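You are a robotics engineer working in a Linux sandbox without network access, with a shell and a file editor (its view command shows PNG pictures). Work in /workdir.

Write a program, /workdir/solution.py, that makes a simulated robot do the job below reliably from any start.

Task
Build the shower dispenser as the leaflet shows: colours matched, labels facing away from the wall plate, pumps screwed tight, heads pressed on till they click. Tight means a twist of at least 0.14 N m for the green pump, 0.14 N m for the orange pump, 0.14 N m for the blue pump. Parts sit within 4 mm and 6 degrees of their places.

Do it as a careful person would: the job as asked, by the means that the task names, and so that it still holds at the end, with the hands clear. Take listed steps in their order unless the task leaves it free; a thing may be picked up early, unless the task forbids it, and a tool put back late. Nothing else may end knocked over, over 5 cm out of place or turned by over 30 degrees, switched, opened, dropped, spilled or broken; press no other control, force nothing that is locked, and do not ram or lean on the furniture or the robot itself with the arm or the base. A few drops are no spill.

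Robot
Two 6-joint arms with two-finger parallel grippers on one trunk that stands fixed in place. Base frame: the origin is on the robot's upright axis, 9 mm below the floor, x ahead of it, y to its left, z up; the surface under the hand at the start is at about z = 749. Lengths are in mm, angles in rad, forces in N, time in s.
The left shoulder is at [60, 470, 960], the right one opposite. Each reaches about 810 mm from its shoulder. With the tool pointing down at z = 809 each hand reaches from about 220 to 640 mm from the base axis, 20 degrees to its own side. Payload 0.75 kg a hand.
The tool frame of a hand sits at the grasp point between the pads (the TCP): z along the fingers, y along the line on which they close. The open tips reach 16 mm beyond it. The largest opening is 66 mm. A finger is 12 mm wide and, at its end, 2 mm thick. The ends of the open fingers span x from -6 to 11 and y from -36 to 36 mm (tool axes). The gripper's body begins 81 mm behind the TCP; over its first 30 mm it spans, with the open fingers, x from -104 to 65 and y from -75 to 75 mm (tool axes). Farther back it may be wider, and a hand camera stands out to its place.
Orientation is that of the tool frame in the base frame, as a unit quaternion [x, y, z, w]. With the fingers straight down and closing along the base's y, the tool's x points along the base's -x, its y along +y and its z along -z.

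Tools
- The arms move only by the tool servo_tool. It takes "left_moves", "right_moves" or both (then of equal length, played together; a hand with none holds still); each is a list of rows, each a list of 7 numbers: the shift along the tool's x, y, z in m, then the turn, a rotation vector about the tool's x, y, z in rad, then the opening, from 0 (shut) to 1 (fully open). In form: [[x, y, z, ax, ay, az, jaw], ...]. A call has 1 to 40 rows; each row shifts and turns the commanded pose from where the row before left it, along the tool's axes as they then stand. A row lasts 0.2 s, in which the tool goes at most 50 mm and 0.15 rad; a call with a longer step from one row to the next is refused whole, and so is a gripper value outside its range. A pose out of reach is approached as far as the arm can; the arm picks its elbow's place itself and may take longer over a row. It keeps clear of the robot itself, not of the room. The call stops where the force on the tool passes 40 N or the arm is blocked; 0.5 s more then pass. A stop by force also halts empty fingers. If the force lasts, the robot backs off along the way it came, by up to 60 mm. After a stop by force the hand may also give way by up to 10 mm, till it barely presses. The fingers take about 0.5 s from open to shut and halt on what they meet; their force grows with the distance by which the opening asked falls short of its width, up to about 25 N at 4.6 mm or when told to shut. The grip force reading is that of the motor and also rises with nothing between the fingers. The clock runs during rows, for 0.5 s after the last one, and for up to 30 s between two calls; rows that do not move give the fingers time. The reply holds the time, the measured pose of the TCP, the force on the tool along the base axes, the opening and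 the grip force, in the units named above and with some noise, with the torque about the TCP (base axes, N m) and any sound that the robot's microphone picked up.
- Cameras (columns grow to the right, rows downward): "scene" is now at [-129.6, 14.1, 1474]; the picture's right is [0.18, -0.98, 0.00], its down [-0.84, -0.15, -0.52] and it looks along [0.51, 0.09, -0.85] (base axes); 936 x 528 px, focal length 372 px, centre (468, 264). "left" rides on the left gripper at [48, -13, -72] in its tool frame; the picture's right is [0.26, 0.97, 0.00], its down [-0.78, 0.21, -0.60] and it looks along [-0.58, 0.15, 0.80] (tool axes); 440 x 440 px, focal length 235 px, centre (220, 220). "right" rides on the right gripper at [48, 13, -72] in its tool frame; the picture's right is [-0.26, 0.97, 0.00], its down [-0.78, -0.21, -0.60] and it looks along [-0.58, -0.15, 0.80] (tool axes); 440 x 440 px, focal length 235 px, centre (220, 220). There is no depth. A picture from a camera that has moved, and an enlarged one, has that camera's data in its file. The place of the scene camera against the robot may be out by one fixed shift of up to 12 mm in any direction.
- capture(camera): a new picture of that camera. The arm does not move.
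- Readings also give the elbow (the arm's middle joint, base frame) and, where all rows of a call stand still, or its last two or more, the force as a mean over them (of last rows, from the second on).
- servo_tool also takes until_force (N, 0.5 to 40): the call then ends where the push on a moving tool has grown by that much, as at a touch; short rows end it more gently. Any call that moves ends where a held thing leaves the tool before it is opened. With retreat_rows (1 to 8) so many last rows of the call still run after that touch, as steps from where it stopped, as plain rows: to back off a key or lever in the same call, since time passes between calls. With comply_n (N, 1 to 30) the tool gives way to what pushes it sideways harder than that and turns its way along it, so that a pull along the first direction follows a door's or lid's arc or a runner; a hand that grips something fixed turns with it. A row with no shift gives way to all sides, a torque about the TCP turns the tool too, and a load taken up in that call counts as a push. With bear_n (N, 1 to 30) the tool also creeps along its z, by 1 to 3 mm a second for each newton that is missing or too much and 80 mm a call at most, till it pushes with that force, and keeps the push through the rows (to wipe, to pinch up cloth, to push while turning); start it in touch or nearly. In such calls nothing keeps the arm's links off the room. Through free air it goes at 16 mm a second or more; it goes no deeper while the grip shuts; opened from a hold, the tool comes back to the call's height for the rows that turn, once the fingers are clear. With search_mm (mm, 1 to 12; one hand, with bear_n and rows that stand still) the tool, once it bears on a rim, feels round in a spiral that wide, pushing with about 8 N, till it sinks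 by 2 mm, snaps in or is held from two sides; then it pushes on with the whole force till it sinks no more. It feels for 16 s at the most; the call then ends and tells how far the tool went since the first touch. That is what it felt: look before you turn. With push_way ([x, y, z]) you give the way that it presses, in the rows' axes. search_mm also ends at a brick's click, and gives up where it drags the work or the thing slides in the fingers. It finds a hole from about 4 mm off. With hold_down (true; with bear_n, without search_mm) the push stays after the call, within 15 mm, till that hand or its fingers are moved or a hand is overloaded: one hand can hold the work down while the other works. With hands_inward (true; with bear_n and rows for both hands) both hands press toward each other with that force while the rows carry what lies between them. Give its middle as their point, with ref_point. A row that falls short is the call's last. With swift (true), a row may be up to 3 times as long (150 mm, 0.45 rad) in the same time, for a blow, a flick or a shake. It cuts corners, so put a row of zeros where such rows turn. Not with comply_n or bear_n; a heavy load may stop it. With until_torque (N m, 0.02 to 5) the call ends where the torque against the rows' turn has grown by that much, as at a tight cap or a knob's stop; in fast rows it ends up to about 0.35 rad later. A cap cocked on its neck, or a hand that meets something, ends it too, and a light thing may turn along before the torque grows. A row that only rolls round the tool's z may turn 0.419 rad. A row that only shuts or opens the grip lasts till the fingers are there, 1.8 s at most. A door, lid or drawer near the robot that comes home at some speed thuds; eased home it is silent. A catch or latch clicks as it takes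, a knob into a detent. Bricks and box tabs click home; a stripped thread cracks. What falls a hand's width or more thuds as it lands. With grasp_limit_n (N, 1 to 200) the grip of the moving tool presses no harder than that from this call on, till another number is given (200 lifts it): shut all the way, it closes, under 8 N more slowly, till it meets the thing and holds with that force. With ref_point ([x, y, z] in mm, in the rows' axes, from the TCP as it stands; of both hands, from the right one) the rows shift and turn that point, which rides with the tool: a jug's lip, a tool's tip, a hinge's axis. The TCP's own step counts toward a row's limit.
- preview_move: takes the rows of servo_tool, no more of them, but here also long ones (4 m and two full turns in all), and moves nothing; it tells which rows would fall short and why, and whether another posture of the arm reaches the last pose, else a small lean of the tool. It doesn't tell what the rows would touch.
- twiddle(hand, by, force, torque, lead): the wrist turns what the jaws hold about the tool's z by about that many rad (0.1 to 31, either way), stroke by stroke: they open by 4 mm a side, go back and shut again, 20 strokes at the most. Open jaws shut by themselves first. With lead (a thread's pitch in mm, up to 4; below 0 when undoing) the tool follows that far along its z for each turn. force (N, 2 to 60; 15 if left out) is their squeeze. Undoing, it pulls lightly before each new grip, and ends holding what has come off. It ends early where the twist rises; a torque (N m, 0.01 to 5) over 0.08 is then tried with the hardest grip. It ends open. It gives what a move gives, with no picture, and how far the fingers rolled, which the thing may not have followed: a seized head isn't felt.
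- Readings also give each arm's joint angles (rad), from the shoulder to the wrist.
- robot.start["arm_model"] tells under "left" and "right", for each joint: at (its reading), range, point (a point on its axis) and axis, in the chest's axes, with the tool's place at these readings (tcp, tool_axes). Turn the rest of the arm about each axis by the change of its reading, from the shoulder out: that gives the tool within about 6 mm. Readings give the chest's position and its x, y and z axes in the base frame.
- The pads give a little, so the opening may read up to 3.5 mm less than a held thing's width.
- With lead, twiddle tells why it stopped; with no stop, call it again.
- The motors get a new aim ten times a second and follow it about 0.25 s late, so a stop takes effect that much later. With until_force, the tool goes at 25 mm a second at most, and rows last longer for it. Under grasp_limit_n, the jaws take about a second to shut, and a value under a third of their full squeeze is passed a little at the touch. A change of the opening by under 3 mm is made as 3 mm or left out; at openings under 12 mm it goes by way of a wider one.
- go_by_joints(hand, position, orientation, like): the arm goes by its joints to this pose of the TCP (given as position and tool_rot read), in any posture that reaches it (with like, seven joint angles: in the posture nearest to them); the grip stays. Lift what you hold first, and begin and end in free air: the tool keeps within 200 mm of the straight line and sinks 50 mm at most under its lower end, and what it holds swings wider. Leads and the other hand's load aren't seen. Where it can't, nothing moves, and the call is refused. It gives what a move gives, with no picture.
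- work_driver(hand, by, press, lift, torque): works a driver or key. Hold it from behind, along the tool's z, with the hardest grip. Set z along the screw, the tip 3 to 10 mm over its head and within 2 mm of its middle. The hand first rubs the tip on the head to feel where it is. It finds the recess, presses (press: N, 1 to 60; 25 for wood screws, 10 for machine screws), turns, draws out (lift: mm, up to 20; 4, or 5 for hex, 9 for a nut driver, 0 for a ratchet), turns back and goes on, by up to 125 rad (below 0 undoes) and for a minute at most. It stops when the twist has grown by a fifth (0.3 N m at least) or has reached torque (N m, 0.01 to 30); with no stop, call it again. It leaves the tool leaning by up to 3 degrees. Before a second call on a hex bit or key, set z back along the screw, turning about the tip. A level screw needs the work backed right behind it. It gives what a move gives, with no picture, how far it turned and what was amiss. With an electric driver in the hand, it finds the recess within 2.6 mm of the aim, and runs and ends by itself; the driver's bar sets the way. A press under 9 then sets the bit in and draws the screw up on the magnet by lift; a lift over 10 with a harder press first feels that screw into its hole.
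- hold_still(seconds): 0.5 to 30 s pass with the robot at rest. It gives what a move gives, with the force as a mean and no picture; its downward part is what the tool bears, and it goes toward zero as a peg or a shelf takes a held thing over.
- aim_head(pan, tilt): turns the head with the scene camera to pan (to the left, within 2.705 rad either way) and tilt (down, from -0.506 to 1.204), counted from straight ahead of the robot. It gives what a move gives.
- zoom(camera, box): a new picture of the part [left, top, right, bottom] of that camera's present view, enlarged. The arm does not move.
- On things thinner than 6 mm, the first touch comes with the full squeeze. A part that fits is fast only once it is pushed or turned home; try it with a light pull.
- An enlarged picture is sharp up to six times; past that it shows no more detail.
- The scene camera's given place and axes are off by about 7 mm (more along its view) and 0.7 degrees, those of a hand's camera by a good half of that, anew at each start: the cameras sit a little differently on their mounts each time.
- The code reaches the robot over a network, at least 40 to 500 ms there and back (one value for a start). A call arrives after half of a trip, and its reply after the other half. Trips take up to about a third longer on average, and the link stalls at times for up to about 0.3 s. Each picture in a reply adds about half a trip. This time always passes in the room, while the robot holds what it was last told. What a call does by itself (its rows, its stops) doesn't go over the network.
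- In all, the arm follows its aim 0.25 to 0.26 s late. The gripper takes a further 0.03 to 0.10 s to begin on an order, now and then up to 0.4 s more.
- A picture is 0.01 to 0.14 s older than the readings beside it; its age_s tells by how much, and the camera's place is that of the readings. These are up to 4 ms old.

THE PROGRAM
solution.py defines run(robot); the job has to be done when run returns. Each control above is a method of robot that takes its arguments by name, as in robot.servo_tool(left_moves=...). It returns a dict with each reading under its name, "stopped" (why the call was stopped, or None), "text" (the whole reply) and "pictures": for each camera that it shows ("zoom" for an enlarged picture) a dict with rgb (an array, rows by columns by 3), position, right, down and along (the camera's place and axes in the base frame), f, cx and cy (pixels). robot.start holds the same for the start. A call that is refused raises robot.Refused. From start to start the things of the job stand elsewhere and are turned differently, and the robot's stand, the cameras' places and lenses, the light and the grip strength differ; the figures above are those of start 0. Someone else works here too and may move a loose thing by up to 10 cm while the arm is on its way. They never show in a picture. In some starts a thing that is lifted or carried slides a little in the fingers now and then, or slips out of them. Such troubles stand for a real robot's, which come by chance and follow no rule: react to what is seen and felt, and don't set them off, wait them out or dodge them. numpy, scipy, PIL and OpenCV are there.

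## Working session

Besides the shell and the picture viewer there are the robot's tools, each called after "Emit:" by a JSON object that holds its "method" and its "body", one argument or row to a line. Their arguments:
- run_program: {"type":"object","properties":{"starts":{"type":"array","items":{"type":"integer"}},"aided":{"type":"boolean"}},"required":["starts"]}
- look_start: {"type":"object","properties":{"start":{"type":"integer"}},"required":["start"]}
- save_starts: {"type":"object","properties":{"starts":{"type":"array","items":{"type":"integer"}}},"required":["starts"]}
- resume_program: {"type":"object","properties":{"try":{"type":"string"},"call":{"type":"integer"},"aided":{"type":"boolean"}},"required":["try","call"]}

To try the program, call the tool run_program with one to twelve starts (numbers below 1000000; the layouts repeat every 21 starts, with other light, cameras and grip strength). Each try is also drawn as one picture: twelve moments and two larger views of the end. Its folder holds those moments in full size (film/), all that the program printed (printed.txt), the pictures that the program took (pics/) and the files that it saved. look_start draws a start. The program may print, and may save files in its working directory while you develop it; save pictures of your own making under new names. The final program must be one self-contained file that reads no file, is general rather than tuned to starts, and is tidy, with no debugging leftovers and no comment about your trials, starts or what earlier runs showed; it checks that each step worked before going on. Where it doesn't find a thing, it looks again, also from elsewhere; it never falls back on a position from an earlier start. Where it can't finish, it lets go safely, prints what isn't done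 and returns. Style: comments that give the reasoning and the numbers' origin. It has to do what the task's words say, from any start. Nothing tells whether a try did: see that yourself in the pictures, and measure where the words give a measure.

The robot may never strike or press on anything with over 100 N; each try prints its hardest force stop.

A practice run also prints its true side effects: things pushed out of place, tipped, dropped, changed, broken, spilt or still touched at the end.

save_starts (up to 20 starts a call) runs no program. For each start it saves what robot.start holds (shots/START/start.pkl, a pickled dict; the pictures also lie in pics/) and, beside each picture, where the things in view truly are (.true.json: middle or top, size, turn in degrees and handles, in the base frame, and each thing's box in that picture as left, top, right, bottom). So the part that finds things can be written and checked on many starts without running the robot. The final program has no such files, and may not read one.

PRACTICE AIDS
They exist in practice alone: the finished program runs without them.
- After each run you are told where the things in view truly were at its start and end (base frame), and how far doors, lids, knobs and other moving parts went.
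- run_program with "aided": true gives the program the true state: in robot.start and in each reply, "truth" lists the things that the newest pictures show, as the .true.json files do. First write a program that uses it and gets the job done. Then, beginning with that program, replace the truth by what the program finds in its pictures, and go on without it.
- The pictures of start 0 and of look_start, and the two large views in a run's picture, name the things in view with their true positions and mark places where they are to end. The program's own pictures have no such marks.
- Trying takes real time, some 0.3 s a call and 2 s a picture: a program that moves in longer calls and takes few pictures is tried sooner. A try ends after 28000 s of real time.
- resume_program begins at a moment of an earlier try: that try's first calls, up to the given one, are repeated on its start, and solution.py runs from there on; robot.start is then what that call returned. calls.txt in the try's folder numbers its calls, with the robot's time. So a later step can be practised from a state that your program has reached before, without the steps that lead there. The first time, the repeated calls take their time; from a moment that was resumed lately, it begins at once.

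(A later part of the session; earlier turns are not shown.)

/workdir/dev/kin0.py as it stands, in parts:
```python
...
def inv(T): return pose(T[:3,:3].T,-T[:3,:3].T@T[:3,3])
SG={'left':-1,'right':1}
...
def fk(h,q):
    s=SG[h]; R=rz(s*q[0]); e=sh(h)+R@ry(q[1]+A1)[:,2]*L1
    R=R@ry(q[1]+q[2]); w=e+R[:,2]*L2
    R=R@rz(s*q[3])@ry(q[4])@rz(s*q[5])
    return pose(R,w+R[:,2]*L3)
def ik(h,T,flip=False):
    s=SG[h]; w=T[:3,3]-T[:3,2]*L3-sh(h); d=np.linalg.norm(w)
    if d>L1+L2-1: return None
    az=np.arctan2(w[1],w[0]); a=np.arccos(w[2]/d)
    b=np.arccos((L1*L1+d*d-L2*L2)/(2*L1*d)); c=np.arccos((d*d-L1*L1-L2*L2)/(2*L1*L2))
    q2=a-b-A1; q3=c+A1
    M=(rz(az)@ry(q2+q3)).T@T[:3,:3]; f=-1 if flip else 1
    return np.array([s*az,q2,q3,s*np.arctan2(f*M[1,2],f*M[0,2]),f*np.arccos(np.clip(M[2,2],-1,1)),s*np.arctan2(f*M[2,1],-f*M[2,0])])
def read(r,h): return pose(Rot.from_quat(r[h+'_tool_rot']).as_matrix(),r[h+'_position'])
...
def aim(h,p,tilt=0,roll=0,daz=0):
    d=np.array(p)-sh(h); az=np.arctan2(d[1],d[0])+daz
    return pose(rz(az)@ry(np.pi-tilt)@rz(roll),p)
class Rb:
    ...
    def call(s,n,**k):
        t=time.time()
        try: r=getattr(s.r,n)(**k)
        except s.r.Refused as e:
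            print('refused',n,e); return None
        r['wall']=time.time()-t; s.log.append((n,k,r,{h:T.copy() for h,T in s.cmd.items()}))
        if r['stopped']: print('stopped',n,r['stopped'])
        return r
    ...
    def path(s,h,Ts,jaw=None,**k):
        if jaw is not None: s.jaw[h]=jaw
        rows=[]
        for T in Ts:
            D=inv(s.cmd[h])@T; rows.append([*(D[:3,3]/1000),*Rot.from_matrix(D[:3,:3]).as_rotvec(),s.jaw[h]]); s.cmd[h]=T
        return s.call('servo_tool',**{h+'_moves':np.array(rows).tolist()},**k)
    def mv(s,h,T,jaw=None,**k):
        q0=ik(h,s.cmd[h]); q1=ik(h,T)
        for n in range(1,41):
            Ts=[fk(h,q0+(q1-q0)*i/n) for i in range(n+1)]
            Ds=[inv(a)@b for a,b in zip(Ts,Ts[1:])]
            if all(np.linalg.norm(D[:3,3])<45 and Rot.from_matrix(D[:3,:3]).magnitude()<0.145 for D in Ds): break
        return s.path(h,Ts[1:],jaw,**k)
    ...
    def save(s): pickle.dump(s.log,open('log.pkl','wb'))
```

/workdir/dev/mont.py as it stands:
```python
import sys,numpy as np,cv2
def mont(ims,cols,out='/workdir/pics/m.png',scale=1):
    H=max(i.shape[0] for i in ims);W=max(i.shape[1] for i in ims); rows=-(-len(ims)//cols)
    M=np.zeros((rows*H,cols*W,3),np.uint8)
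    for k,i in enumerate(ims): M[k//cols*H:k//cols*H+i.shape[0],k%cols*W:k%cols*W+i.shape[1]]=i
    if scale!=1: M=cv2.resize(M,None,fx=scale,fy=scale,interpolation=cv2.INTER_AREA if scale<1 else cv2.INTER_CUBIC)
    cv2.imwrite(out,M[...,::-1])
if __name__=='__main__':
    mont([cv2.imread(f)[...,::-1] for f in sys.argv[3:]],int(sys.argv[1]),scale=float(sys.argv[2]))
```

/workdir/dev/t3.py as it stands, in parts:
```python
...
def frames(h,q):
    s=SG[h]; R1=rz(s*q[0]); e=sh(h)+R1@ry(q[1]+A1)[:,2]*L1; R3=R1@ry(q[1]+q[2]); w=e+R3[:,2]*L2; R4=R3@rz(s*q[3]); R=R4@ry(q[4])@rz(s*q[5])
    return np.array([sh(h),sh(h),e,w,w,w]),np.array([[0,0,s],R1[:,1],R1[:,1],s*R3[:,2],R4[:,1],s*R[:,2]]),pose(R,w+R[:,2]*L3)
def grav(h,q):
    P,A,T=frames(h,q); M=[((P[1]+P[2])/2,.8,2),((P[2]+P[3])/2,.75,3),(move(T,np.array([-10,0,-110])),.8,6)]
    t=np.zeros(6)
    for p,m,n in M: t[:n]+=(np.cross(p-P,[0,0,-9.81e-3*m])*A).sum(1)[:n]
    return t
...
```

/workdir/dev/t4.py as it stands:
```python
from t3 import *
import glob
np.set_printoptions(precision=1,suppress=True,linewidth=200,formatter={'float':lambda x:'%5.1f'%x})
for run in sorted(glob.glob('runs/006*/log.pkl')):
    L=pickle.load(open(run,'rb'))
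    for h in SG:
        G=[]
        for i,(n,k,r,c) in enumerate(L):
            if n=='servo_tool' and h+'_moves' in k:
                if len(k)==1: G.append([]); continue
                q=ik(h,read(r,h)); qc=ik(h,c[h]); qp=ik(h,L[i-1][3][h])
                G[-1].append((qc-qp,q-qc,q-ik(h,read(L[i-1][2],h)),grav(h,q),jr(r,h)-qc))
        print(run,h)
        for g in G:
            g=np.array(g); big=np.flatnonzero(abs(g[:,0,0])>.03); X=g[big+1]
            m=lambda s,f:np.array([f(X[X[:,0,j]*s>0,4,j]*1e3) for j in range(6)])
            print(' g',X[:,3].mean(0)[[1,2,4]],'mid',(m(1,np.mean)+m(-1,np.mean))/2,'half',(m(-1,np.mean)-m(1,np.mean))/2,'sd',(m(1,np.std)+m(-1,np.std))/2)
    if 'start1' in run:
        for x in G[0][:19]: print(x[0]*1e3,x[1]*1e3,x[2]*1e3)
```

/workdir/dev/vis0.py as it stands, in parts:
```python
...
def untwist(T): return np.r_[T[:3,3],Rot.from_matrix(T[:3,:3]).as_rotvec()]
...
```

```bash
cd /workdir && ls runs; python3 dev/t4.py
```

```text
002_start1
003_start1
004_start1
005_start0
005_start1
006_start1
006_start5
runs/006_start1/log.pkl left
 g [  5.0   3.4   0.1] mid [  0.3   0.8   0.8   0.8  -0.2  -1.0] half [  3.6  11.0   4.9   3.1   2.2   2.8] sd [  1.2   1.3   2.2   1.3   3.4   3.0]
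 g [  8.2   3.5   0.1] mid [ -1.6  11.1  -6.7   4.8   3.9  -1.9] half [  2.7  15.4   0.5   4.2   6.4   3.2] sd [  1.3   3.1   5.4   2.1   4.4   2.1]
 g [  3.2   3.4   0.2] mid [ -7.6  -2.2   7.1  18.2  -2.6 -13.8] half [  2.3   9.0   6.5   2.8   5.6   1.3] sd [  1.9   1.3   1.1   1.7   1.2   1.4]
 g [  7.5   3.9   0.6] mid [ -0.3   7.8  -0.2  11.9   6.1  -6.3] half [  3.1  14.9   4.6   1.0   5.5   2.5] sd [  1.7   1.0   2.3   6.0   3.8   6.0]
 g [  5.7   3.5   0.1] mid [ -1.7   1.5   2.8   3.7  -1.5  -2.1] half [  3.3  11.0   3.9   4.3   3.8   3.5] sd [  1.5   2.1   2.9   1.8   3.2   2.7]
runs/006_start1/log.pkl right
 g [  5.0   3.4   0.1] mid [ -0.1   0.6   2.5  -2.5  -0.2   2.3] half [  1.6  10.7   6.6   2.1   2.5   2.5] sd [  1.7   2.0   2.1   1.6   2.8   2.1]
 g [  8.2   3.5   0.1] mid [ -0.8   9.8  -1.4   2.0   2.5   1.4] half [  2.1  14.9   3.0   4.8   3.6   2.4] sd [  1.4   2.5   2.8   2.6   3.2   1.6]
 g [  3.2   3.4   0.2] mid [ -6.3  -5.2   8.5  13.2  -1.8  -8.6] half [  0.5   7.7   5.9   2.4   4.2   1.5] sd [  1.2   1.6   0.9   2.4   1.3   2.3]
 g [  7.5   3.9   0.6] mid [ -0.3   7.5   2.4   2.7   6.1   1.2] half [  2.4  14.8   4.8   2.9   2.5   3.6] sd [  1.4   2.1   3.0   7.5   3.6   7.5]
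 g [  5.7   3.5   0.1] mid [  0.3   2.1   4.7  -0.7  -0.8   1.2] half [  2.3  11.9   4.6   3.4   5.3   2.7] sd [  1.2   2.4   2.8   2.4   1.9   2.4]
[-56.6 -65.8  56.1  59.1  52.7  58.1] [  2.5  12.4  -7.1  -6.8  -1.7   1.1] [-53.1 -68.1  58.9  56.3  38.9  53.0]
[ -4.0  -4.0   4.0   4.0   4.0   4.0] [  0.7  12.9  -6.4  -6.6  -2.1  -1.7] [ -5.8  -3.5   4.8   4.2   3.6   1.2]
[  0.0   0.0   0.0   0.0   0.0   0.0] [  0.7  12.6  -5.6  -6.6  -2.6  -1.7] [ -0.0  -0.3   0.8   0.0  -0.4  -0.0]
[ 51.5  55.2 -65.3 -64.0 -52.6 -57.5] [ -1.2 -10.3  11.8  -0.0   1.6   3.8] [ 49.5  32.3 -47.9 -57.4 -48.4 -51.9]
[  4.0   4.0  -4.0  -4.0  -4.0  -4.0] [ -1.8 -11.3  10.1  -2.0  -0.2   5.0] [  3.4   3.0  -5.7  -6.0  -5.8  -2.8]
[ -2.0  -6.0   6.0   4.0   4.0   4.0] [  0.7  -4.0   2.1  -5.2  -1.6   1.3] [  0.5   1.2  -2.0   0.8   2.6   0.3]
[ -2.0  -6.0   6.0   4.0   4.0   4.0] [  0.5   0.9  -1.1  -0.6  -8.5  -1.4] [ -2.2  -1.0   2.8   8.6  -3.0   1.3]
[ -2.0  -6.0   6.0   4.0   4.0   4.0] [  2.5   8.4  -1.9  -4.8  -4.1   2.9] [  0.0   1.5   5.3  -0.2   8.5   8.3]
[ -2.0  -6.0   6.0   4.0   4.0   4.0] [  3.0  13.4  -8.0  -4.5  -2.2  -1.4] [ -1.5  -1.0  -0.1   4.4   5.9  -0.3]
[ -2.0  -6.0   6.0   4.0   4.0   4.0] [  3.3  11.8  -5.3  -4.9  -4.4   4.4] [ -1.7  -7.6   8.7   3.6   1.8   9.8]
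[-56.3 -56.3 -61.5 -69.4 -65.5 -65.8] [  3.1  13.0   7.8   1.3   5.9   4.4] [-56.5 -55.1 -48.5 -63.2 -55.2 -65.8]
[ -4.0  -4.0  -4.0  -4.0  -4.0  -4.0] [  1.6  13.6   7.3   0.1   6.8   3.6] [ -5.5  -3.4  -4.6  -5.2  -3.1  -4.8]
[ 55.4  62.5  66.1  67.8  68.1  68.1] [ -0.3  -9.6  -4.9  -8.2  -5.1   6.8] [ 53.5  39.3  53.9  59.5  56.2  71.3]
[  4.0   4.0   4.0   4.0   4.0   4.0] [ -1.9  -9.4  -6.4  -3.7  -1.8   3.4] [  2.4   4.2   2.5   8.4   7.3   0.5]
[  0.0   0.0   0.0   0.0   0.0   0.0] [ -1.9  -9.4  -6.4  -3.7  -1.8   3.4] [  0.0   0.0   0.0   0.0   0.0   0.0]
[ 67.8 -58.4 -55.3 -50.4  55.8 -65.6] [ -0.1  12.8   8.2  -2.3   0.2  11.5] [ 69.6 -36.2 -40.7 -48.9  57.8 -57.4]
[  4.0  -4.0  -4.0  -4.0   4.0  -4.0] [  1.7   8.9  10.4  -2.2  -3.3   6.9] [  5.8  -7.9  -1.8  -3.9   0.4  -8.6]
[ -2.0   6.0   6.0   4.0  -4.0   4.0] [  3.3   3.2   4.0  -4.4   0.1   8.4] [ -0.4   0.3  -0.4   1.8  -0.6   5.5]
[ -2.0   6.0   6.0   4.0  -4.0   4.0] [  3.6  -4.0  -0.4  -7.3   1.1   5.1] [ -1.7  -1.2   1.6   1.1  -3.0   0.7]
runs/006_start5/log.pkl left
 g [  5.0   3.4   0.1] mid [  0.3   3.5   1.1   1.8  -0.4  -2.0] half [  3.2  11.3   7.5   3.6   2.4   2.4] sd [  1.4   3.2   3.3   1.5   2.3   2.7]
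 g [  8.2   3.5   0.1] mid [ -1.1  13.9  -7.5   4.8   4.7  -2.5] half [  2.2  13.5   1.4   4.2   2.0   3.1] sd [  1.4   2.6   5.4   2.4   4.7   2.5]
 g [  3.2   3.4   0.2] mid [ -4.6  -0.1   6.9  17.6  -1.1 -11.5] half [  0.8   7.6   6.8   3.7   4.3   2.6] sd [  2.3   1.3   2.5   2.7   2.9   2.7]
 g [  7.5   3.9   0.6] mid [  0.2  10.0  -1.0  11.4   5.7  -5.6] half [  2.9  14.1   2.4   1.0   3.9   2.8] sd [  1.8   2.1   2.1   6.7   3.4   7.0]
 g [  5.7   3.5   0.1] mid [ -1.3   4.6   1.8   5.0  -1.4   0.0] half [  1.1  10.8   7.1   4.0   3.7   3.4] sd [  1.6   2.4   5.7   2.0   3.5   1.5]
runs/006_start5/log.pkl right
 g [  5.0   3.4   0.1] mid [ -1.1   1.2   1.0   3.1  -0.1  -3.2] half [  2.0  12.6   4.1   2.7   1.7   2.6] sd [  2.5   1.1   2.4   1.5   3.0   3.0]
 g [  8.2   3.5   0.1] mid [ -1.2  14.4  -8.4   8.0   7.4  -0.1] half [  2.3  14.7   0.8   2.6   1.9   2.7] sd [  1.8   3.6   7.0   3.1   5.0   3.5]
 g [  3.2   3.4   0.2] mid [ -7.9  -0.5   7.3  18.9  -1.7 -14.1] half [  2.9   9.0   6.4   2.1   4.3  -0.6] sd [  3.0   1.7   1.4   2.1   2.0   3.7]
 g [  7.5   3.9   0.6] mid [ -0.1  10.5  -1.9  16.8   8.1 -10.9] half [  2.1  16.6   3.9  -0.9   3.8  -2.9] sd [  1.8   2.0   3.0   5.5   3.0   6.2]
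 g [  5.7   3.5   0.1] mid [ -2.3   3.5   4.0   5.8  -1.3  -3.9] half [  2.3  11.3   6.1   2.4   5.2   2.5] sd [  1.1   1.8   2.9   1.3   1.9   1.9]
```

```bash
cd /workdir && cat > dev/t5.py <<'E'
from t3 import *
import glob
np.set_printoptions(precision=1,suppress=True,linewidth=200,formatter={'float':lambda x:'%5.1f'%x})
for run in sorted(glob.glob('runs/006*/log.pkl')):
    L=pickle.load(open(run,'rb'))
    for h in SG:
        G=[];gi=-1
        for i,(n,k,r,c) in enumerate(L):
            if n=='servo_tool' and h+'_moves' in k:
                if len(k)==1: gi+=1; continue
                q=ik(h,read(r,h)); qc=ik(h,c[h]); qp=ik(h,L[i-1][3][h]); P,A,T=frames(h,q); J=np.vstack([np.cross(A,T[:3,3]-P).T,A.T*1000])/1000
                G.append((qc-qp,np.r_[T[:3,3]-c[h][:3,3],untwist(T@inv(c[h]))[3:]*1e3],J,grav(h,q),gi))
        big=[i for i,g in enumerate(G) if abs(g[0][0])>.03]
        def des(g):
            s=np.sign(g[0]); J=g[2]; t=g[3]
            return np.c_[-J*s,-J[:,1]*s[1]*(t[1]-5),J[:,1]*t[1],J[:,2]*t[2],J[:,4]*t[4]]
        for o in(0,1):
            X=[G[i+o] for i in big]; A=np.array([des(g) for g in X]); y=np.array([g[1] for g in X]); w=np.array([1,1,1,.1,.1,.1])
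            c=np.linalg.lstsq((A*w[:,None]).reshape(-1,A.shape[2]),(y*w).ravel(),rcond=None)[0]; e=y-A@c; gi=np.array([g[4] for g in X])
            print(run[9:15],h[0],o,c,'res',e.std(0),'within',np.mean([e[gi==k].std(0) for k in range(5)],0))
        if h=='left':
            for k in range(5): print('     ',e[gi==k].mean(0))
        print('   step noise',np.std([G[i+1][1]-G[i][1] for i in big],0))
E
python3 dev/t5.py
```

```text
start1 l 0 [  2.9  10.7   5.9   2.7   3.5   2.6   1.4   0.8   0.1  15.0] res [  0.7   0.7   0.8   4.8   3.1   2.5] within [  0.5   0.4   0.5   2.3   2.2   2.4]
start1 l 1 [  2.8  11.3   5.6   2.2   3.7   2.6   1.1   0.8   0.0  13.7] res [  0.9   0.6   1.1   5.2   3.5   2.2] within [  0.5   0.4   0.8   2.9   2.6   2.1]
      [ -0.0  -0.3   1.1  -4.3  -3.1  -0.3]
      [  0.6  -0.7  -0.3  -3.9   2.1   0.5]
      [ -1.3  -1.1  -0.9 -15.5  -1.9   0.2]
      [  0.1  -1.0  -0.5  -7.0   2.5  -0.5]
      [ -0.1   0.2   0.6  -5.4  -1.1  -0.9]
   step noise [  0.5   0.5   0.8   3.3   3.1   3.0]
start1 r 0 [  2.1  10.8   6.8   2.6   2.8   1.2   1.4   0.9   0.4  17.0] res [  0.9   0.5   0.8   4.5   3.0   1.9] within [  0.5   0.4   0.5   2.4   2.1   1.6]
start1 r 1 [  2.3  10.9   5.9   2.4   2.6   1.8   1.3   0.9   0.3  17.2] res [  0.9   0.6   0.9   4.9   3.8   2.4] within [  0.6   0.5   0.7   3.2   2.8   2.3]
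   step noise [  0.6   0.5   0.8   2.9   3.8   2.5]
start5 l 0 [  2.4  10.2   6.8   1.7   2.1   2.5   1.7   1.1   0.2   7.6] res [  0.9   0.9   1.1   4.7   4.1   2.3] within [  0.6   0.7   0.8   2.8   3.3   2.1]
start5 l 1 [  2.6  10.5   6.2   2.0   1.6   2.4   1.5   1.1   0.2   8.8] res [  0.9   0.9   1.1   4.9   3.6   2.0] within [  0.7   0.8   0.9   2.8   3.0   1.9]
      [ -0.0  -0.5   0.7  -4.6  -1.3  -0.9]
      [  0.6  -0.9   0.0  -4.7   2.0  -0.7]
      [ -1.4  -1.7  -0.9 -15.2   0.6  -0.0]
      [ -0.1  -1.4  -0.4  -6.7   3.7  -0.2]
      [ -0.1  -0.4   0.3  -5.8  -0.3   0.2]
   step noise [  0.7   0.7   0.9   2.8   3.8   3.1]
start5 r 0 [  2.5  11.6   5.3   1.6   2.2   2.5   1.3   1.0   0.3  13.9] res [  0.9   0.9   1.2   4.8   4.2   3.0] within [  0.7   0.8   0.8   2.8   2.9   2.7]
start5 r 1 [  2.4  11.9   4.9   1.5   2.3   2.2   1.4   1.0   0.3  11.2] res [  0.8   0.9   1.3   4.9   4.3   2.5] within [  0.6   0.7   0.9   2.6   3.3   2.3]
   step noise [  0.6   0.6   0.8   3.5   3.6   3.4]
```

```bash
cd /workdir
python3 - <<'E'
import pickle,sys,json
sys.path.insert(0,'dev')
from mont import *
print([t for t in json.load(open('shots/1/pics/000_scene.true.json'))['things'] if 'leaf' in t['name']])
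ims=[]
def ch(i):
    f=cv2.GaussianBlur(i.astype(np.float32),(0,0),1.0)+4
    c=np.log(f[...,2]/(f[...,0]+f[...,1])*2); m=(f[...,1]>80)&(abs(np.log(f[...,0]/f[...,1]))<.2); c0=np.percentile(c[m],30)
    return np.dstack([np.clip(64+(c-c0)*900,0,255).astype(np.uint8)]*3)
L=pickle.load(open('runs/005_start1/log.pkl','rb')); L0=pickle.load(open('runs/005_start0/log.pkl','rb'))
z=[r['pictures']['zoom']['rgb'] for n,k,r,c in L if n=='zoom'];z0=[r['pictures']['zoom']['rgb'] for n,k,r,c in L0 if n=='zoom']
hl=[r['pictures']['left']['rgb'] for n,k,r,c in L if n=='capture' and k['camera']=='left']
hr=[r['pictures']['right']['rgb'] for n,k,r,c in L0 if n=='capture' and k['camera']=='right']
mont([ch(z[0]),ch(z0[0]),np.hstack([hr[1],ch(hr[1])]),np.hstack([ch(hl[-6]),ch(hl[-5])])],2,scale=.75)
for s in range(20):
    st=pickle.load(open(f'shots/{s}/start.pkl','rb')); o=[]
    for cam in('scene','left','right'):
        p=st['pictures'][cam]; X=np.stack(np.meshgrid(np.arange(300,650,5),np.arange(-400,400,5),[740]),-1).reshape(-1,3)-p['position']
        Q=X@np.c_[p['right'],p['down'],p['along']]; Q=Q[Q[:,2]>50]; uv=(Q[:,:2]/Q[:,2:]*p['f']+[p['cx'],p['cy']]).astype(int); H,W=p['rgb'].shape[:2]; uv=uv[(uv>=0).all(1)&(uv<[W,H]).all(1)]
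        v=p['rgb'][uv[:,1],uv[:,0]]; o.append(np.median(v[v[:,1]>60],0).astype(int))
        if cam!='scene': o.append(np.percentile(p['rgb'][400:,:30] if cam=='right' else p['rgb'][425:,380:],90).astype(int))
    print(s,*o)
E
```

```text
[{'name': 'dispenser leaflet', 'centre': [789.0, -147.0, 873.0], 'size': [420.0, 193.0, 265.0], 'yaw': -88.0, 'tilt': 0, 'foot_top_z': [741.0, 1006.0], 'box': [452, 109, 628, 234]}]
0 [132 129 117] [132 129 115] 29 [135 131 118] 19
1 [133 129 115] [142 134 117] 27 [145 139 119] 24
2 [157 149 127] [167 160 139] 166 [140 131 113] 170
3 [156 146 125] [131 129 109] 28 [154 146 123] 26
4 [153 142 115] [154 142 121] 33 [142 138 116] 182
5 [169 174 158] [150 151 135] 31 [143 142 126] 20
6 [144 144 130] [141 136 120] 31 [144 140 123] 28
7 [140 131 110] [142 125 100] 29 [128 122 100] 163
8 [134 132 120] [116 113 102] 26 [145 151 143] 209
9 [153 130  99] [-9223372036854775808 -9223372036854775808 -9223372036854775808] 25 [156 148 116] 22
10 [131 125 105] [196 188 159] 47 [135 126 105] 21
11 [124 112  89] [116 108  86] 74 [133 124 101] 18
12 [133 120  95] [120 106  83] 23 [119 111  92] 162
13 [153 150 133] [165 162 144] 35 [146 142 125] 196
14 [124 122 103] [116 104  81] 22 [141 134 111] 23
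15 [134 126 103] [128 119  99] 26 [158 148 120] 23
16 [188 174 145] [163 154 127] 34 [192 176 145] 33
17 [133 123 102] [144 144 126] 31 [154 145 119] 185
18 [150 140 115] [142 133 108] 28 [145 135 113] 22
19 [101  97  79] [119 114  95] 23 [115 111  93] 18
numpy/_core/fromnumeric.py:3860: RuntimeWarning: Mean of empty slice.
  return _methods._mean(a, axis=axis, dtype=dtype,
numpy/_core/_methods.py:136: RuntimeWarning: invalid value encountered in divide
  ret = um.true_divide(
<stdin>:20: RuntimeWarning: invalid value encountered in cast
```

View /workdir/pics/m.png

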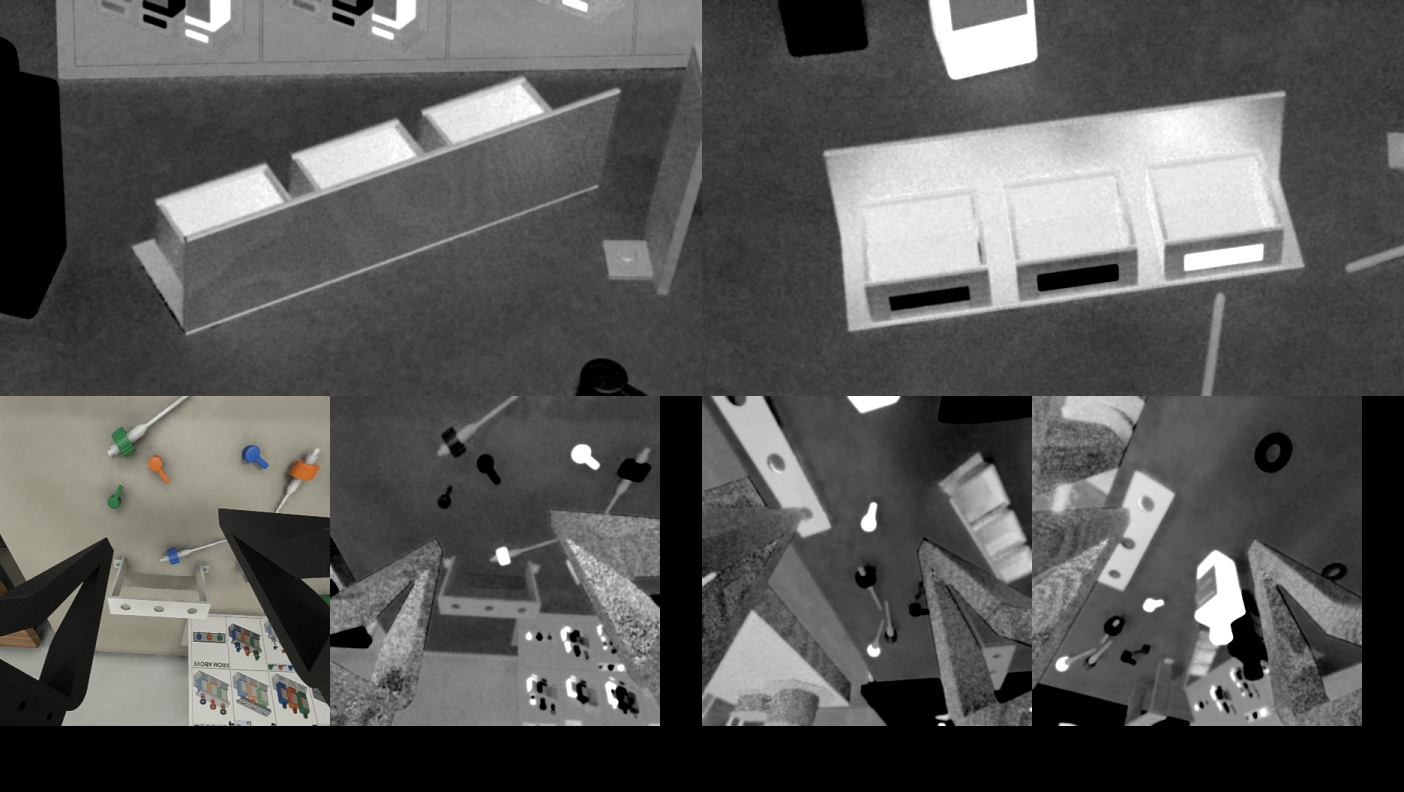

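```bash
cd /workdir && cat > src/00_head.py <<'E'
"""Builds the shower dispenser in the leaflet's order: bottles, neck plate, collars, pumps, heads.

The parts are located by fitting the outlines of simple solid models to the pictures. One Kalman
filter holds the poses of all parts together with the errors of the arms and cameras, so every
picture also calibrates the robot. A regrasp planner picks the arm and the grasp for each part, and
every step is checked by sight before the next one begins.

Lengths are in mm, angles in rad, forces in N. A pose is a 4 x 4 matrix; a twist is a small change
of pose, as three shifts followed by a rotation vector.
"""
import itertools

import cv2
import numpy as np
from scipy.spatial.transform import Rotation

E
cat > src/10_geometry.py <<'E'

# ---------------------------------------------------------------------------------------------
# Geometry
# ---------------------------------------------------------------------------------------------

def pose(rotation, position):
    T = np.eye(4)
    T[:3, :3], T[:3, 3] = rotation, position
    return T


def shift(x=0.0, y=0.0, z=0.0):
    return pose(np.eye(3), (x, y, z))


def turn(axis, angle):
    """The pose that turns about the x, y or z axis."""
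    i, j = {"x": (1, 2), "y": (2, 0), "z": (0, 1)}[axis]
    T = np.eye(4)
    T[i, i] = T[j, j] = np.cos(angle)
    T[j, i] = np.sin(angle)
    T[i, j] = -T[j, i]
    return T


def inverse(T):
    return pose(T[:3, :3].T, -T[:3, :3].T @ T[:3, 3])


def carry(T, points):
    return np.asarray(points) @ T[:3, :3].T + T[:3, 3]


def unit(v):
    return v / np.maximum(np.linalg.norm(v, axis=-1, keepdims=True), 1e-12)


def from_twist(v):
    return pose(cv2.Rodrigues(np.array(v[3:], float))[0], v[:3])


def to_twist(T):
    return np.r_[T[:3, 3], Rotation.from_matrix(T[:3, :3]).as_rotvec()]


def adjoint(T):
    """The matrix that takes a twist in T's own frame to the frame in which T is given."""
    A = np.zeros((6, 6))
    A[:3, :3] = A[3:, 3:] = T[:3, :3]
    A[:3, 3:] = np.cross(T[:3, 3], T[:3, :3].T).T
    return A


def upright_axes(T):
    """The matrix that takes a twist along the outer frame's axes, about T's origin, into T's frame."""
    return adjoint(pose(T[:3, :3].T, (0, 0, 0)))


def spread(T, sigma):
    """Covariance, in T's frame, of independent errors along and about the outer frame's axes."""
    A = upright_axes(T) * sigma
    return A @ A.T


def heading(T):
    """The turn about z that comes nearest to T's rotation."""
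    return np.arctan2(T[1, 0] - T[0, 1], T[0, 0] + T[1, 1])


def lean(T):
    """Angle between T's z axis and the outer one."""
    return np.arccos(np.clip(T[2, 2], -1, 1))


def full_circle(count):
    return np.arange(count) * 2 * np.pi / count


def grid(*axes):
    return np.stack(np.meshgrid(*axes, indexing="ij"), -1).reshape(-1, len(axes))

E
cat > src/20_shapes.py <<'E'

# ---------------------------------------------------------------------------------------------
# Solid models. All sizes were measured by fitting these models to close-up pictures.
# ---------------------------------------------------------------------------------------------

# Upright metal faces mirror the table and look unlike level ones, so they count as a material.
TABLE, GREEN, ORANGE, BLUE, WHITE, METAL, METAL_SIDE, BLACK = range(8)
COLOURS = {GREEN: "green", ORANGE: "orange", BLUE: "blue"}
STATION = {GREEN: -75.0, ORANGE: 0.0, BLUE: 75.0}  # x of each pocket, as the bracket's tags show
FLOOR, RIM = 3.0, 33.0                             # heights in the bracket
SHOULDER, MOUTH = 115.0, 145.0                     # heights on a bottle
PLATE_UNDERSIDE, PLATE_TOP = 12.0, 16.0
COLLAR_TOP = 9.0
TUBE_END, CAP_TOP, NUT_TOP, STEM_TOP = -111.5, 20.0, 30.5, 39.5  # from the lower rim of a pump's cap
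HEAD_TOP = 18.0
FAR = 1e5

# A box is cut by three pairs of planes, and its rounded edges by six slanted pairs more.
SLABS = unit(np.array([[1, 0, 0], [0, 1, 0], [0, 0, 1], [1, 1, 0], [1, -1, 0],
                       [1, 0, 1], [1, 0, -1], [0, 1, 1], [0, 1, -1]], float))


class Shape:
    """Boxes and upright drums, with sample points on the lines that can show as edges.

    A sample is a point, a tangent and a radius. With a radius it stands for the outline of a
    rounded surface, which lies that far beside the point, square to the line of sight.
    """

    def __init__(self, spacing):
        self.spacing, self.solids, self.samples, self.slabs = spacing, [], [], SLABS[:3]

    def _add_samples(self, points, tangents, radius):
        for side in (radius, -radius) if radius else (0,):
            self.samples.append(np.c_[points, tangents, np.full(len(points), side)])

    def line(self, a, b, radius=0):
        a, b = np.array(a, float), np.array(b, float)
        count = int(np.linalg.norm(b - a) / self.spacing + 0.437)
        points = a + (np.arange(count)[:, None] + 0.5) / max(count, 1) * (b - a)
        self._add_samples(points, np.tile(unit(b - a), (count, 1)), radius)

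    def rectangle(self, x0, y0, x1, y1, z):
        corners = [(x0, y0, z), (x1, y0, z), (x1, y1, z), (x0, y1, z)]
        for k in range(4):
            self.line(corners[k - 1], corners[k])

    def circle(self, x, z, size, radius=0):
        a = full_circle(max(12, int(2 * np.pi * size / min(self.spacing, 3.5))))
        self._add_samples(np.c_[x + size * np.cos(a), size * np.sin(a), z + 0 * a],
                          np.c_[-np.sin(a), np.cos(a), 0 * a], radius)

    def box(self, low, high, material, rounding=0, hole=(0, 0), edges=True):
        """A box; hole is the x and the radius of an upright hole through it."""
        middle = (np.array(low) + high) / 2
        half = high - middle - rounding
        reach = abs(SLABS) @ half + rounding
        if rounding:
            self.slabs = SLABS
        else:
            reach[3:] += 1
        self.solids.append((SLABS @ middle - reach, SLABS @ middle + reach, FAR, *hole, material))
        if edges:
            for k, u, v in itertools.product(range(3), (-1, 1), (-1, 1)):
                self.line(middle + half * np.roll([-1, u, v], k), middle + half * np.roll([1, u, v], k), rounding)
        if hole[1]:
            self.circle(hole[0], high[2], hole[1])

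    def drum(self, size, z0, z1, material, bore=0, rounding=0, rims=(True, True)):
        """A cylinder about the z axis; rims tells whether its lower and upper edge are sharp."""
        high = np.r_[size + 0.1, size + 0.1, z1, [FAR] * 6]
        low = np.r_[-high[:2], z0, -high[3:]]
        self.solids.append((low, high, size, 0, bore, material))
        self.line((0, 0, z0 + rounding), (0, 0, z1 - rounding), size)
        for z, inward in itertools.compress(((z0, 1), (z1, -1)), rims):
            self.circle(0, z + inward * rounding, size - rounding, rounding)
            if bore:
                self.circle(0, z, bore)

    def finish(self):
        low, high, self.size, self.hole_x, self.hole_size, self.material = map(np.array, zip(*self.solids))
        self.low, self.high = low[:, :len(self.slabs)], high[:, :len(self.slabs)]
        samples = np.vstack(self.samples)
        self.points, self.tangents, self.radii = samples[:, :3], samples[:, 3:6], samples[:, 6]
        self.corners = grid(*zip(low[:, :3].min(0), high[:, :3].max(0)))
        self.middle = self.corners.mean(0)
        self.reach = np.linalg.norm(self.corners[0] - self.middle)
        cloud = np.vstack([self._skin(*solid) for solid in zip(low[:, :3], high[:, :3], self.size)])
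        self.skin = cloud[np.unique(np.round(cloud / 3), axis=0, return_index=True)[1]]
        return self

    @staticmethod
    def _skin(low, high, size):
        """Points at most 16 mm apart on one solid, for testing a carried part against obstacles."""
        axes = [np.linspace(a, b, int((b - a) / 16) + 2) for a, b in zip(low, high)]
        if size < FAR:
            a, z = grid(full_circle(8), axes[2]).T
            return np.c_[size * np.cos(a), size * np.sin(a), z]
        points = grid(*axes)
        return points[((points == low) | (points == high)).any(1)]

    def cast(self, origin, rays):
        """Distance, material and face number of what each ray meets first (distance FAR: nothing)."""
        slope = (rays @ self.slabs.T).T[:, None, :]
        slope = 1 / np.where(abs(slope) < 1e-9, 1e-9, slope)
        a = (self.low - self.slabs @ origin).T[:, :, None] * slope
        b = (self.high - self.slabs @ origin).T[:, :, None] * slope
        near = np.minimum(a, b)
        face, enter, leave = near.argmax(0), near.max(0), np.maximum(a, b).min(0)
        flat = rays[:, 0] ** 2 + rays[:, 1] ** 2 + 1e-12

        def through_cylinder(x, size):
            half = (origin[0] - x)[:, None] * rays[:, 0] + origin[1] * rays[:, 1]
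            root = half ** 2 - flat * ((origin[0] - x) ** 2 + origin[1] ** 2 - size ** 2)[:, None]
            root = np.sign(root) * np.sqrt(abs(root))
            return (-half - root) / flat, (-half + root) / flat

        if self.size.min() < FAR:
            first, last = through_cylinder(0 * self.size, self.size)
            face[first > enter] = len(SLABS)
            enter, leave = np.maximum(enter, first), np.minimum(leave, last)
        if self.hole_size.any():
            first, last = through_cylinder(self.hole_x, self.hole_size)
            in_hole = (first < enter) & (enter < last)
            face[in_hole] = len(SLABS) + 1
            enter = np.where(in_hole, last, enter)
        enter[(enter >= leave) | (enter < 0)] = FAR
        solid, ray = enter.argmin(0), np.arange(len(rays))
        material, face = self.material[solid], face[solid, ray]
        return enter[solid, ray], np.where((material == METAL) & (face != 2), METAL_SIDE, material), face

    def distance(self, points):
        """Distance of each point from the shape, below zero inside; holes count as filled."""
        out = np.maximum(self.low[:, None, :3] - points, points - self.high[:, None, :3])
        drums = self.size < FAR
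        out[drums, :, 0] = np.hypot(points[:, 0], points[:, 1]) - self.size[drums, None]
        out[drums, :, 1] = -FAR
        return (np.linalg.norm(np.maximum(out, 0), axis=2) + np.minimum(out.max(2), 0)).min(0)


def bracket_shape():
    """The wall plate is on the +y side, so labels and spouts face -y in every part's own frame."""
    s = Shape(6)
    s.box((-118, -32, 0), (118, 29, FLOOR), METAL, edges=False)
    s.box((-118, 29, 0), (118, 32, 70), METAL, edges=False)
    s.line((-118, -32, FLOOR), (118, -32, FLOOR))
    s.rectangle(-118, 29, 118, 32, 70)
    for x in (-118, 118):
        s.line((x, -32, FLOOR), (x, 29, FLOOR))
        s.line((x, 29, FLOOR), (x, 29, 70))
    for colour, x in STATION.items():
        x0, x1, y0, y1 = x - 30.3, x + 30.3, -28.5, 26.5
        for a, b in (((x0, y0), (x1, y0 + 3)), ((x0, y1 - 3), (x1, y1)),
                     ((x0, y0), (x0 + 3, y1)), ((x1 - 3, y0), (x1, y1))):
            s.box((*a, FLOOR), (*b, RIM), METAL, edges=False)
        s.line((x0, y0, RIM), (x1, y0, RIM))
        s.box((x - 20, y0 - 0.1, 10.6), (x + 20, y0, 22.6), colour)
    return s.finish()


def bottle_shape(colour):
    s = Shape(5)
    s.box((-26, -23, 0), (26, 23, SHOULDER), colour, rounding=4)
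    s.drum(12, SHOULDER, MOUTH, colour, bore=8.3, rims=(False, True))
    s.box((-22, -23.1, 39.5), (22, -23, 105.5), WHITE)
    return s.finish()


def plate_shape():
    s = Shape(6)
    for (x0, x1), x in zip(((-108, -37), (-37, 37), (37, 108)), STATION.values()):
        s.box((x0, -27, PLATE_UNDERSIDE), (x1, 27, PLATE_TOP), METAL, hole=(x, 13.4), edges=False)
    for y in (-27, 24.5):
        s.box((-108, y, 0), (108, y + 2.5, PLATE_UNDERSIDE), METAL, edges=False)
    s.rectangle(-108, -27, 108, 27, PLATE_TOP)
    return s.finish()


def collar_shape(colour):
    s = Shape(3)
    s.drum(19, 0, COLLAR_TOP, colour, bore=12.7)
    return s.finish()


def pump_shape(colour):
    s = Shape(3)
    s.drum(17, 0, CAP_TOP, colour, rounding=1)
    s.drum(7, CAP_TOP, NUT_TOP, WHITE)
    s.drum(3.8, NUT_TOP, STEM_TOP, WHITE, rounding=0.7, rims=(False, True))
    s.drum(7, -18, 0, WHITE, rims=(False, False))
    s.drum(2.5, TUBE_END, -31, WHITE, rounding=1, rims=(False, False))
    return s.finish()


def head_shape(colour):
    s = Shape(2.5)
    s.drum(11, 0, HEAD_TOP, colour, rounding=1)
    s.box((-4, -34, 11.5), (4, -9, 17.5), colour, rounding=1.5)
    return s.finish()


def rack_shape():
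    s = Shape(7)
    for (x0, x1), x in zip(((-91, -30), (-30, 30), (30, 91)), (-60, 0, 60)):
        s.box((x0, -25, 124), (x1, 25, 130), WHITE, hole=(x, 9), edges=False)
    for x, foot in ((-90, -112), (84, 90)):
        s.box((x, -25, 0), (x + 6, 25, 124), WHITE, edges=False)
        s.box((foot, -12, 0), (foot + 22, 12, 6), WHITE, edges=False)
    s.rectangle(-91, -25, 91, 25, 130)
    return s.finish()


def block_shape(low, high, material):
    s = Shape(12)
    s.box(low, high, material)
    return s.finish()

E
cat dev/kin0.py > solution.py; cat >> solution.py <<'E'
def run(robot):
    R=Rb(robot)
    park={h:aim(h,[300,-SG[h]*640,1060]) for h in SG}
    for h in SG: R.mv(h,park[h])
    R.call('aim_head',pan=0,tilt=0.85)
    r=R.call('capture',camera='scene'); p=r['pictures']['scene']
    X=np.array([[x,y,z] for x,z in((190,730),(800,1020)) for y in(-680,680)])-p['position']
    Q=X@np.c_[p['right'],p['down'],p['along']]; uv=Q[:,:2]/Q[:,2:]*p['f']+[p['cx'],p['cy']]; lo=uv.min(0);hi=uv.max(0)
    for u in np.linspace(lo[0],hi[0]-312,3):
        for v in np.linspace(lo[1],hi[1]-176,2):
            R.call('zoom',camera='scene',box=[int(u),int(v),int(u)+312,int(v)+176])
    R.save()
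E
cat > dev/hush.md <<'E'
E
rm dev/hush.md
```

```text
(no output)
```

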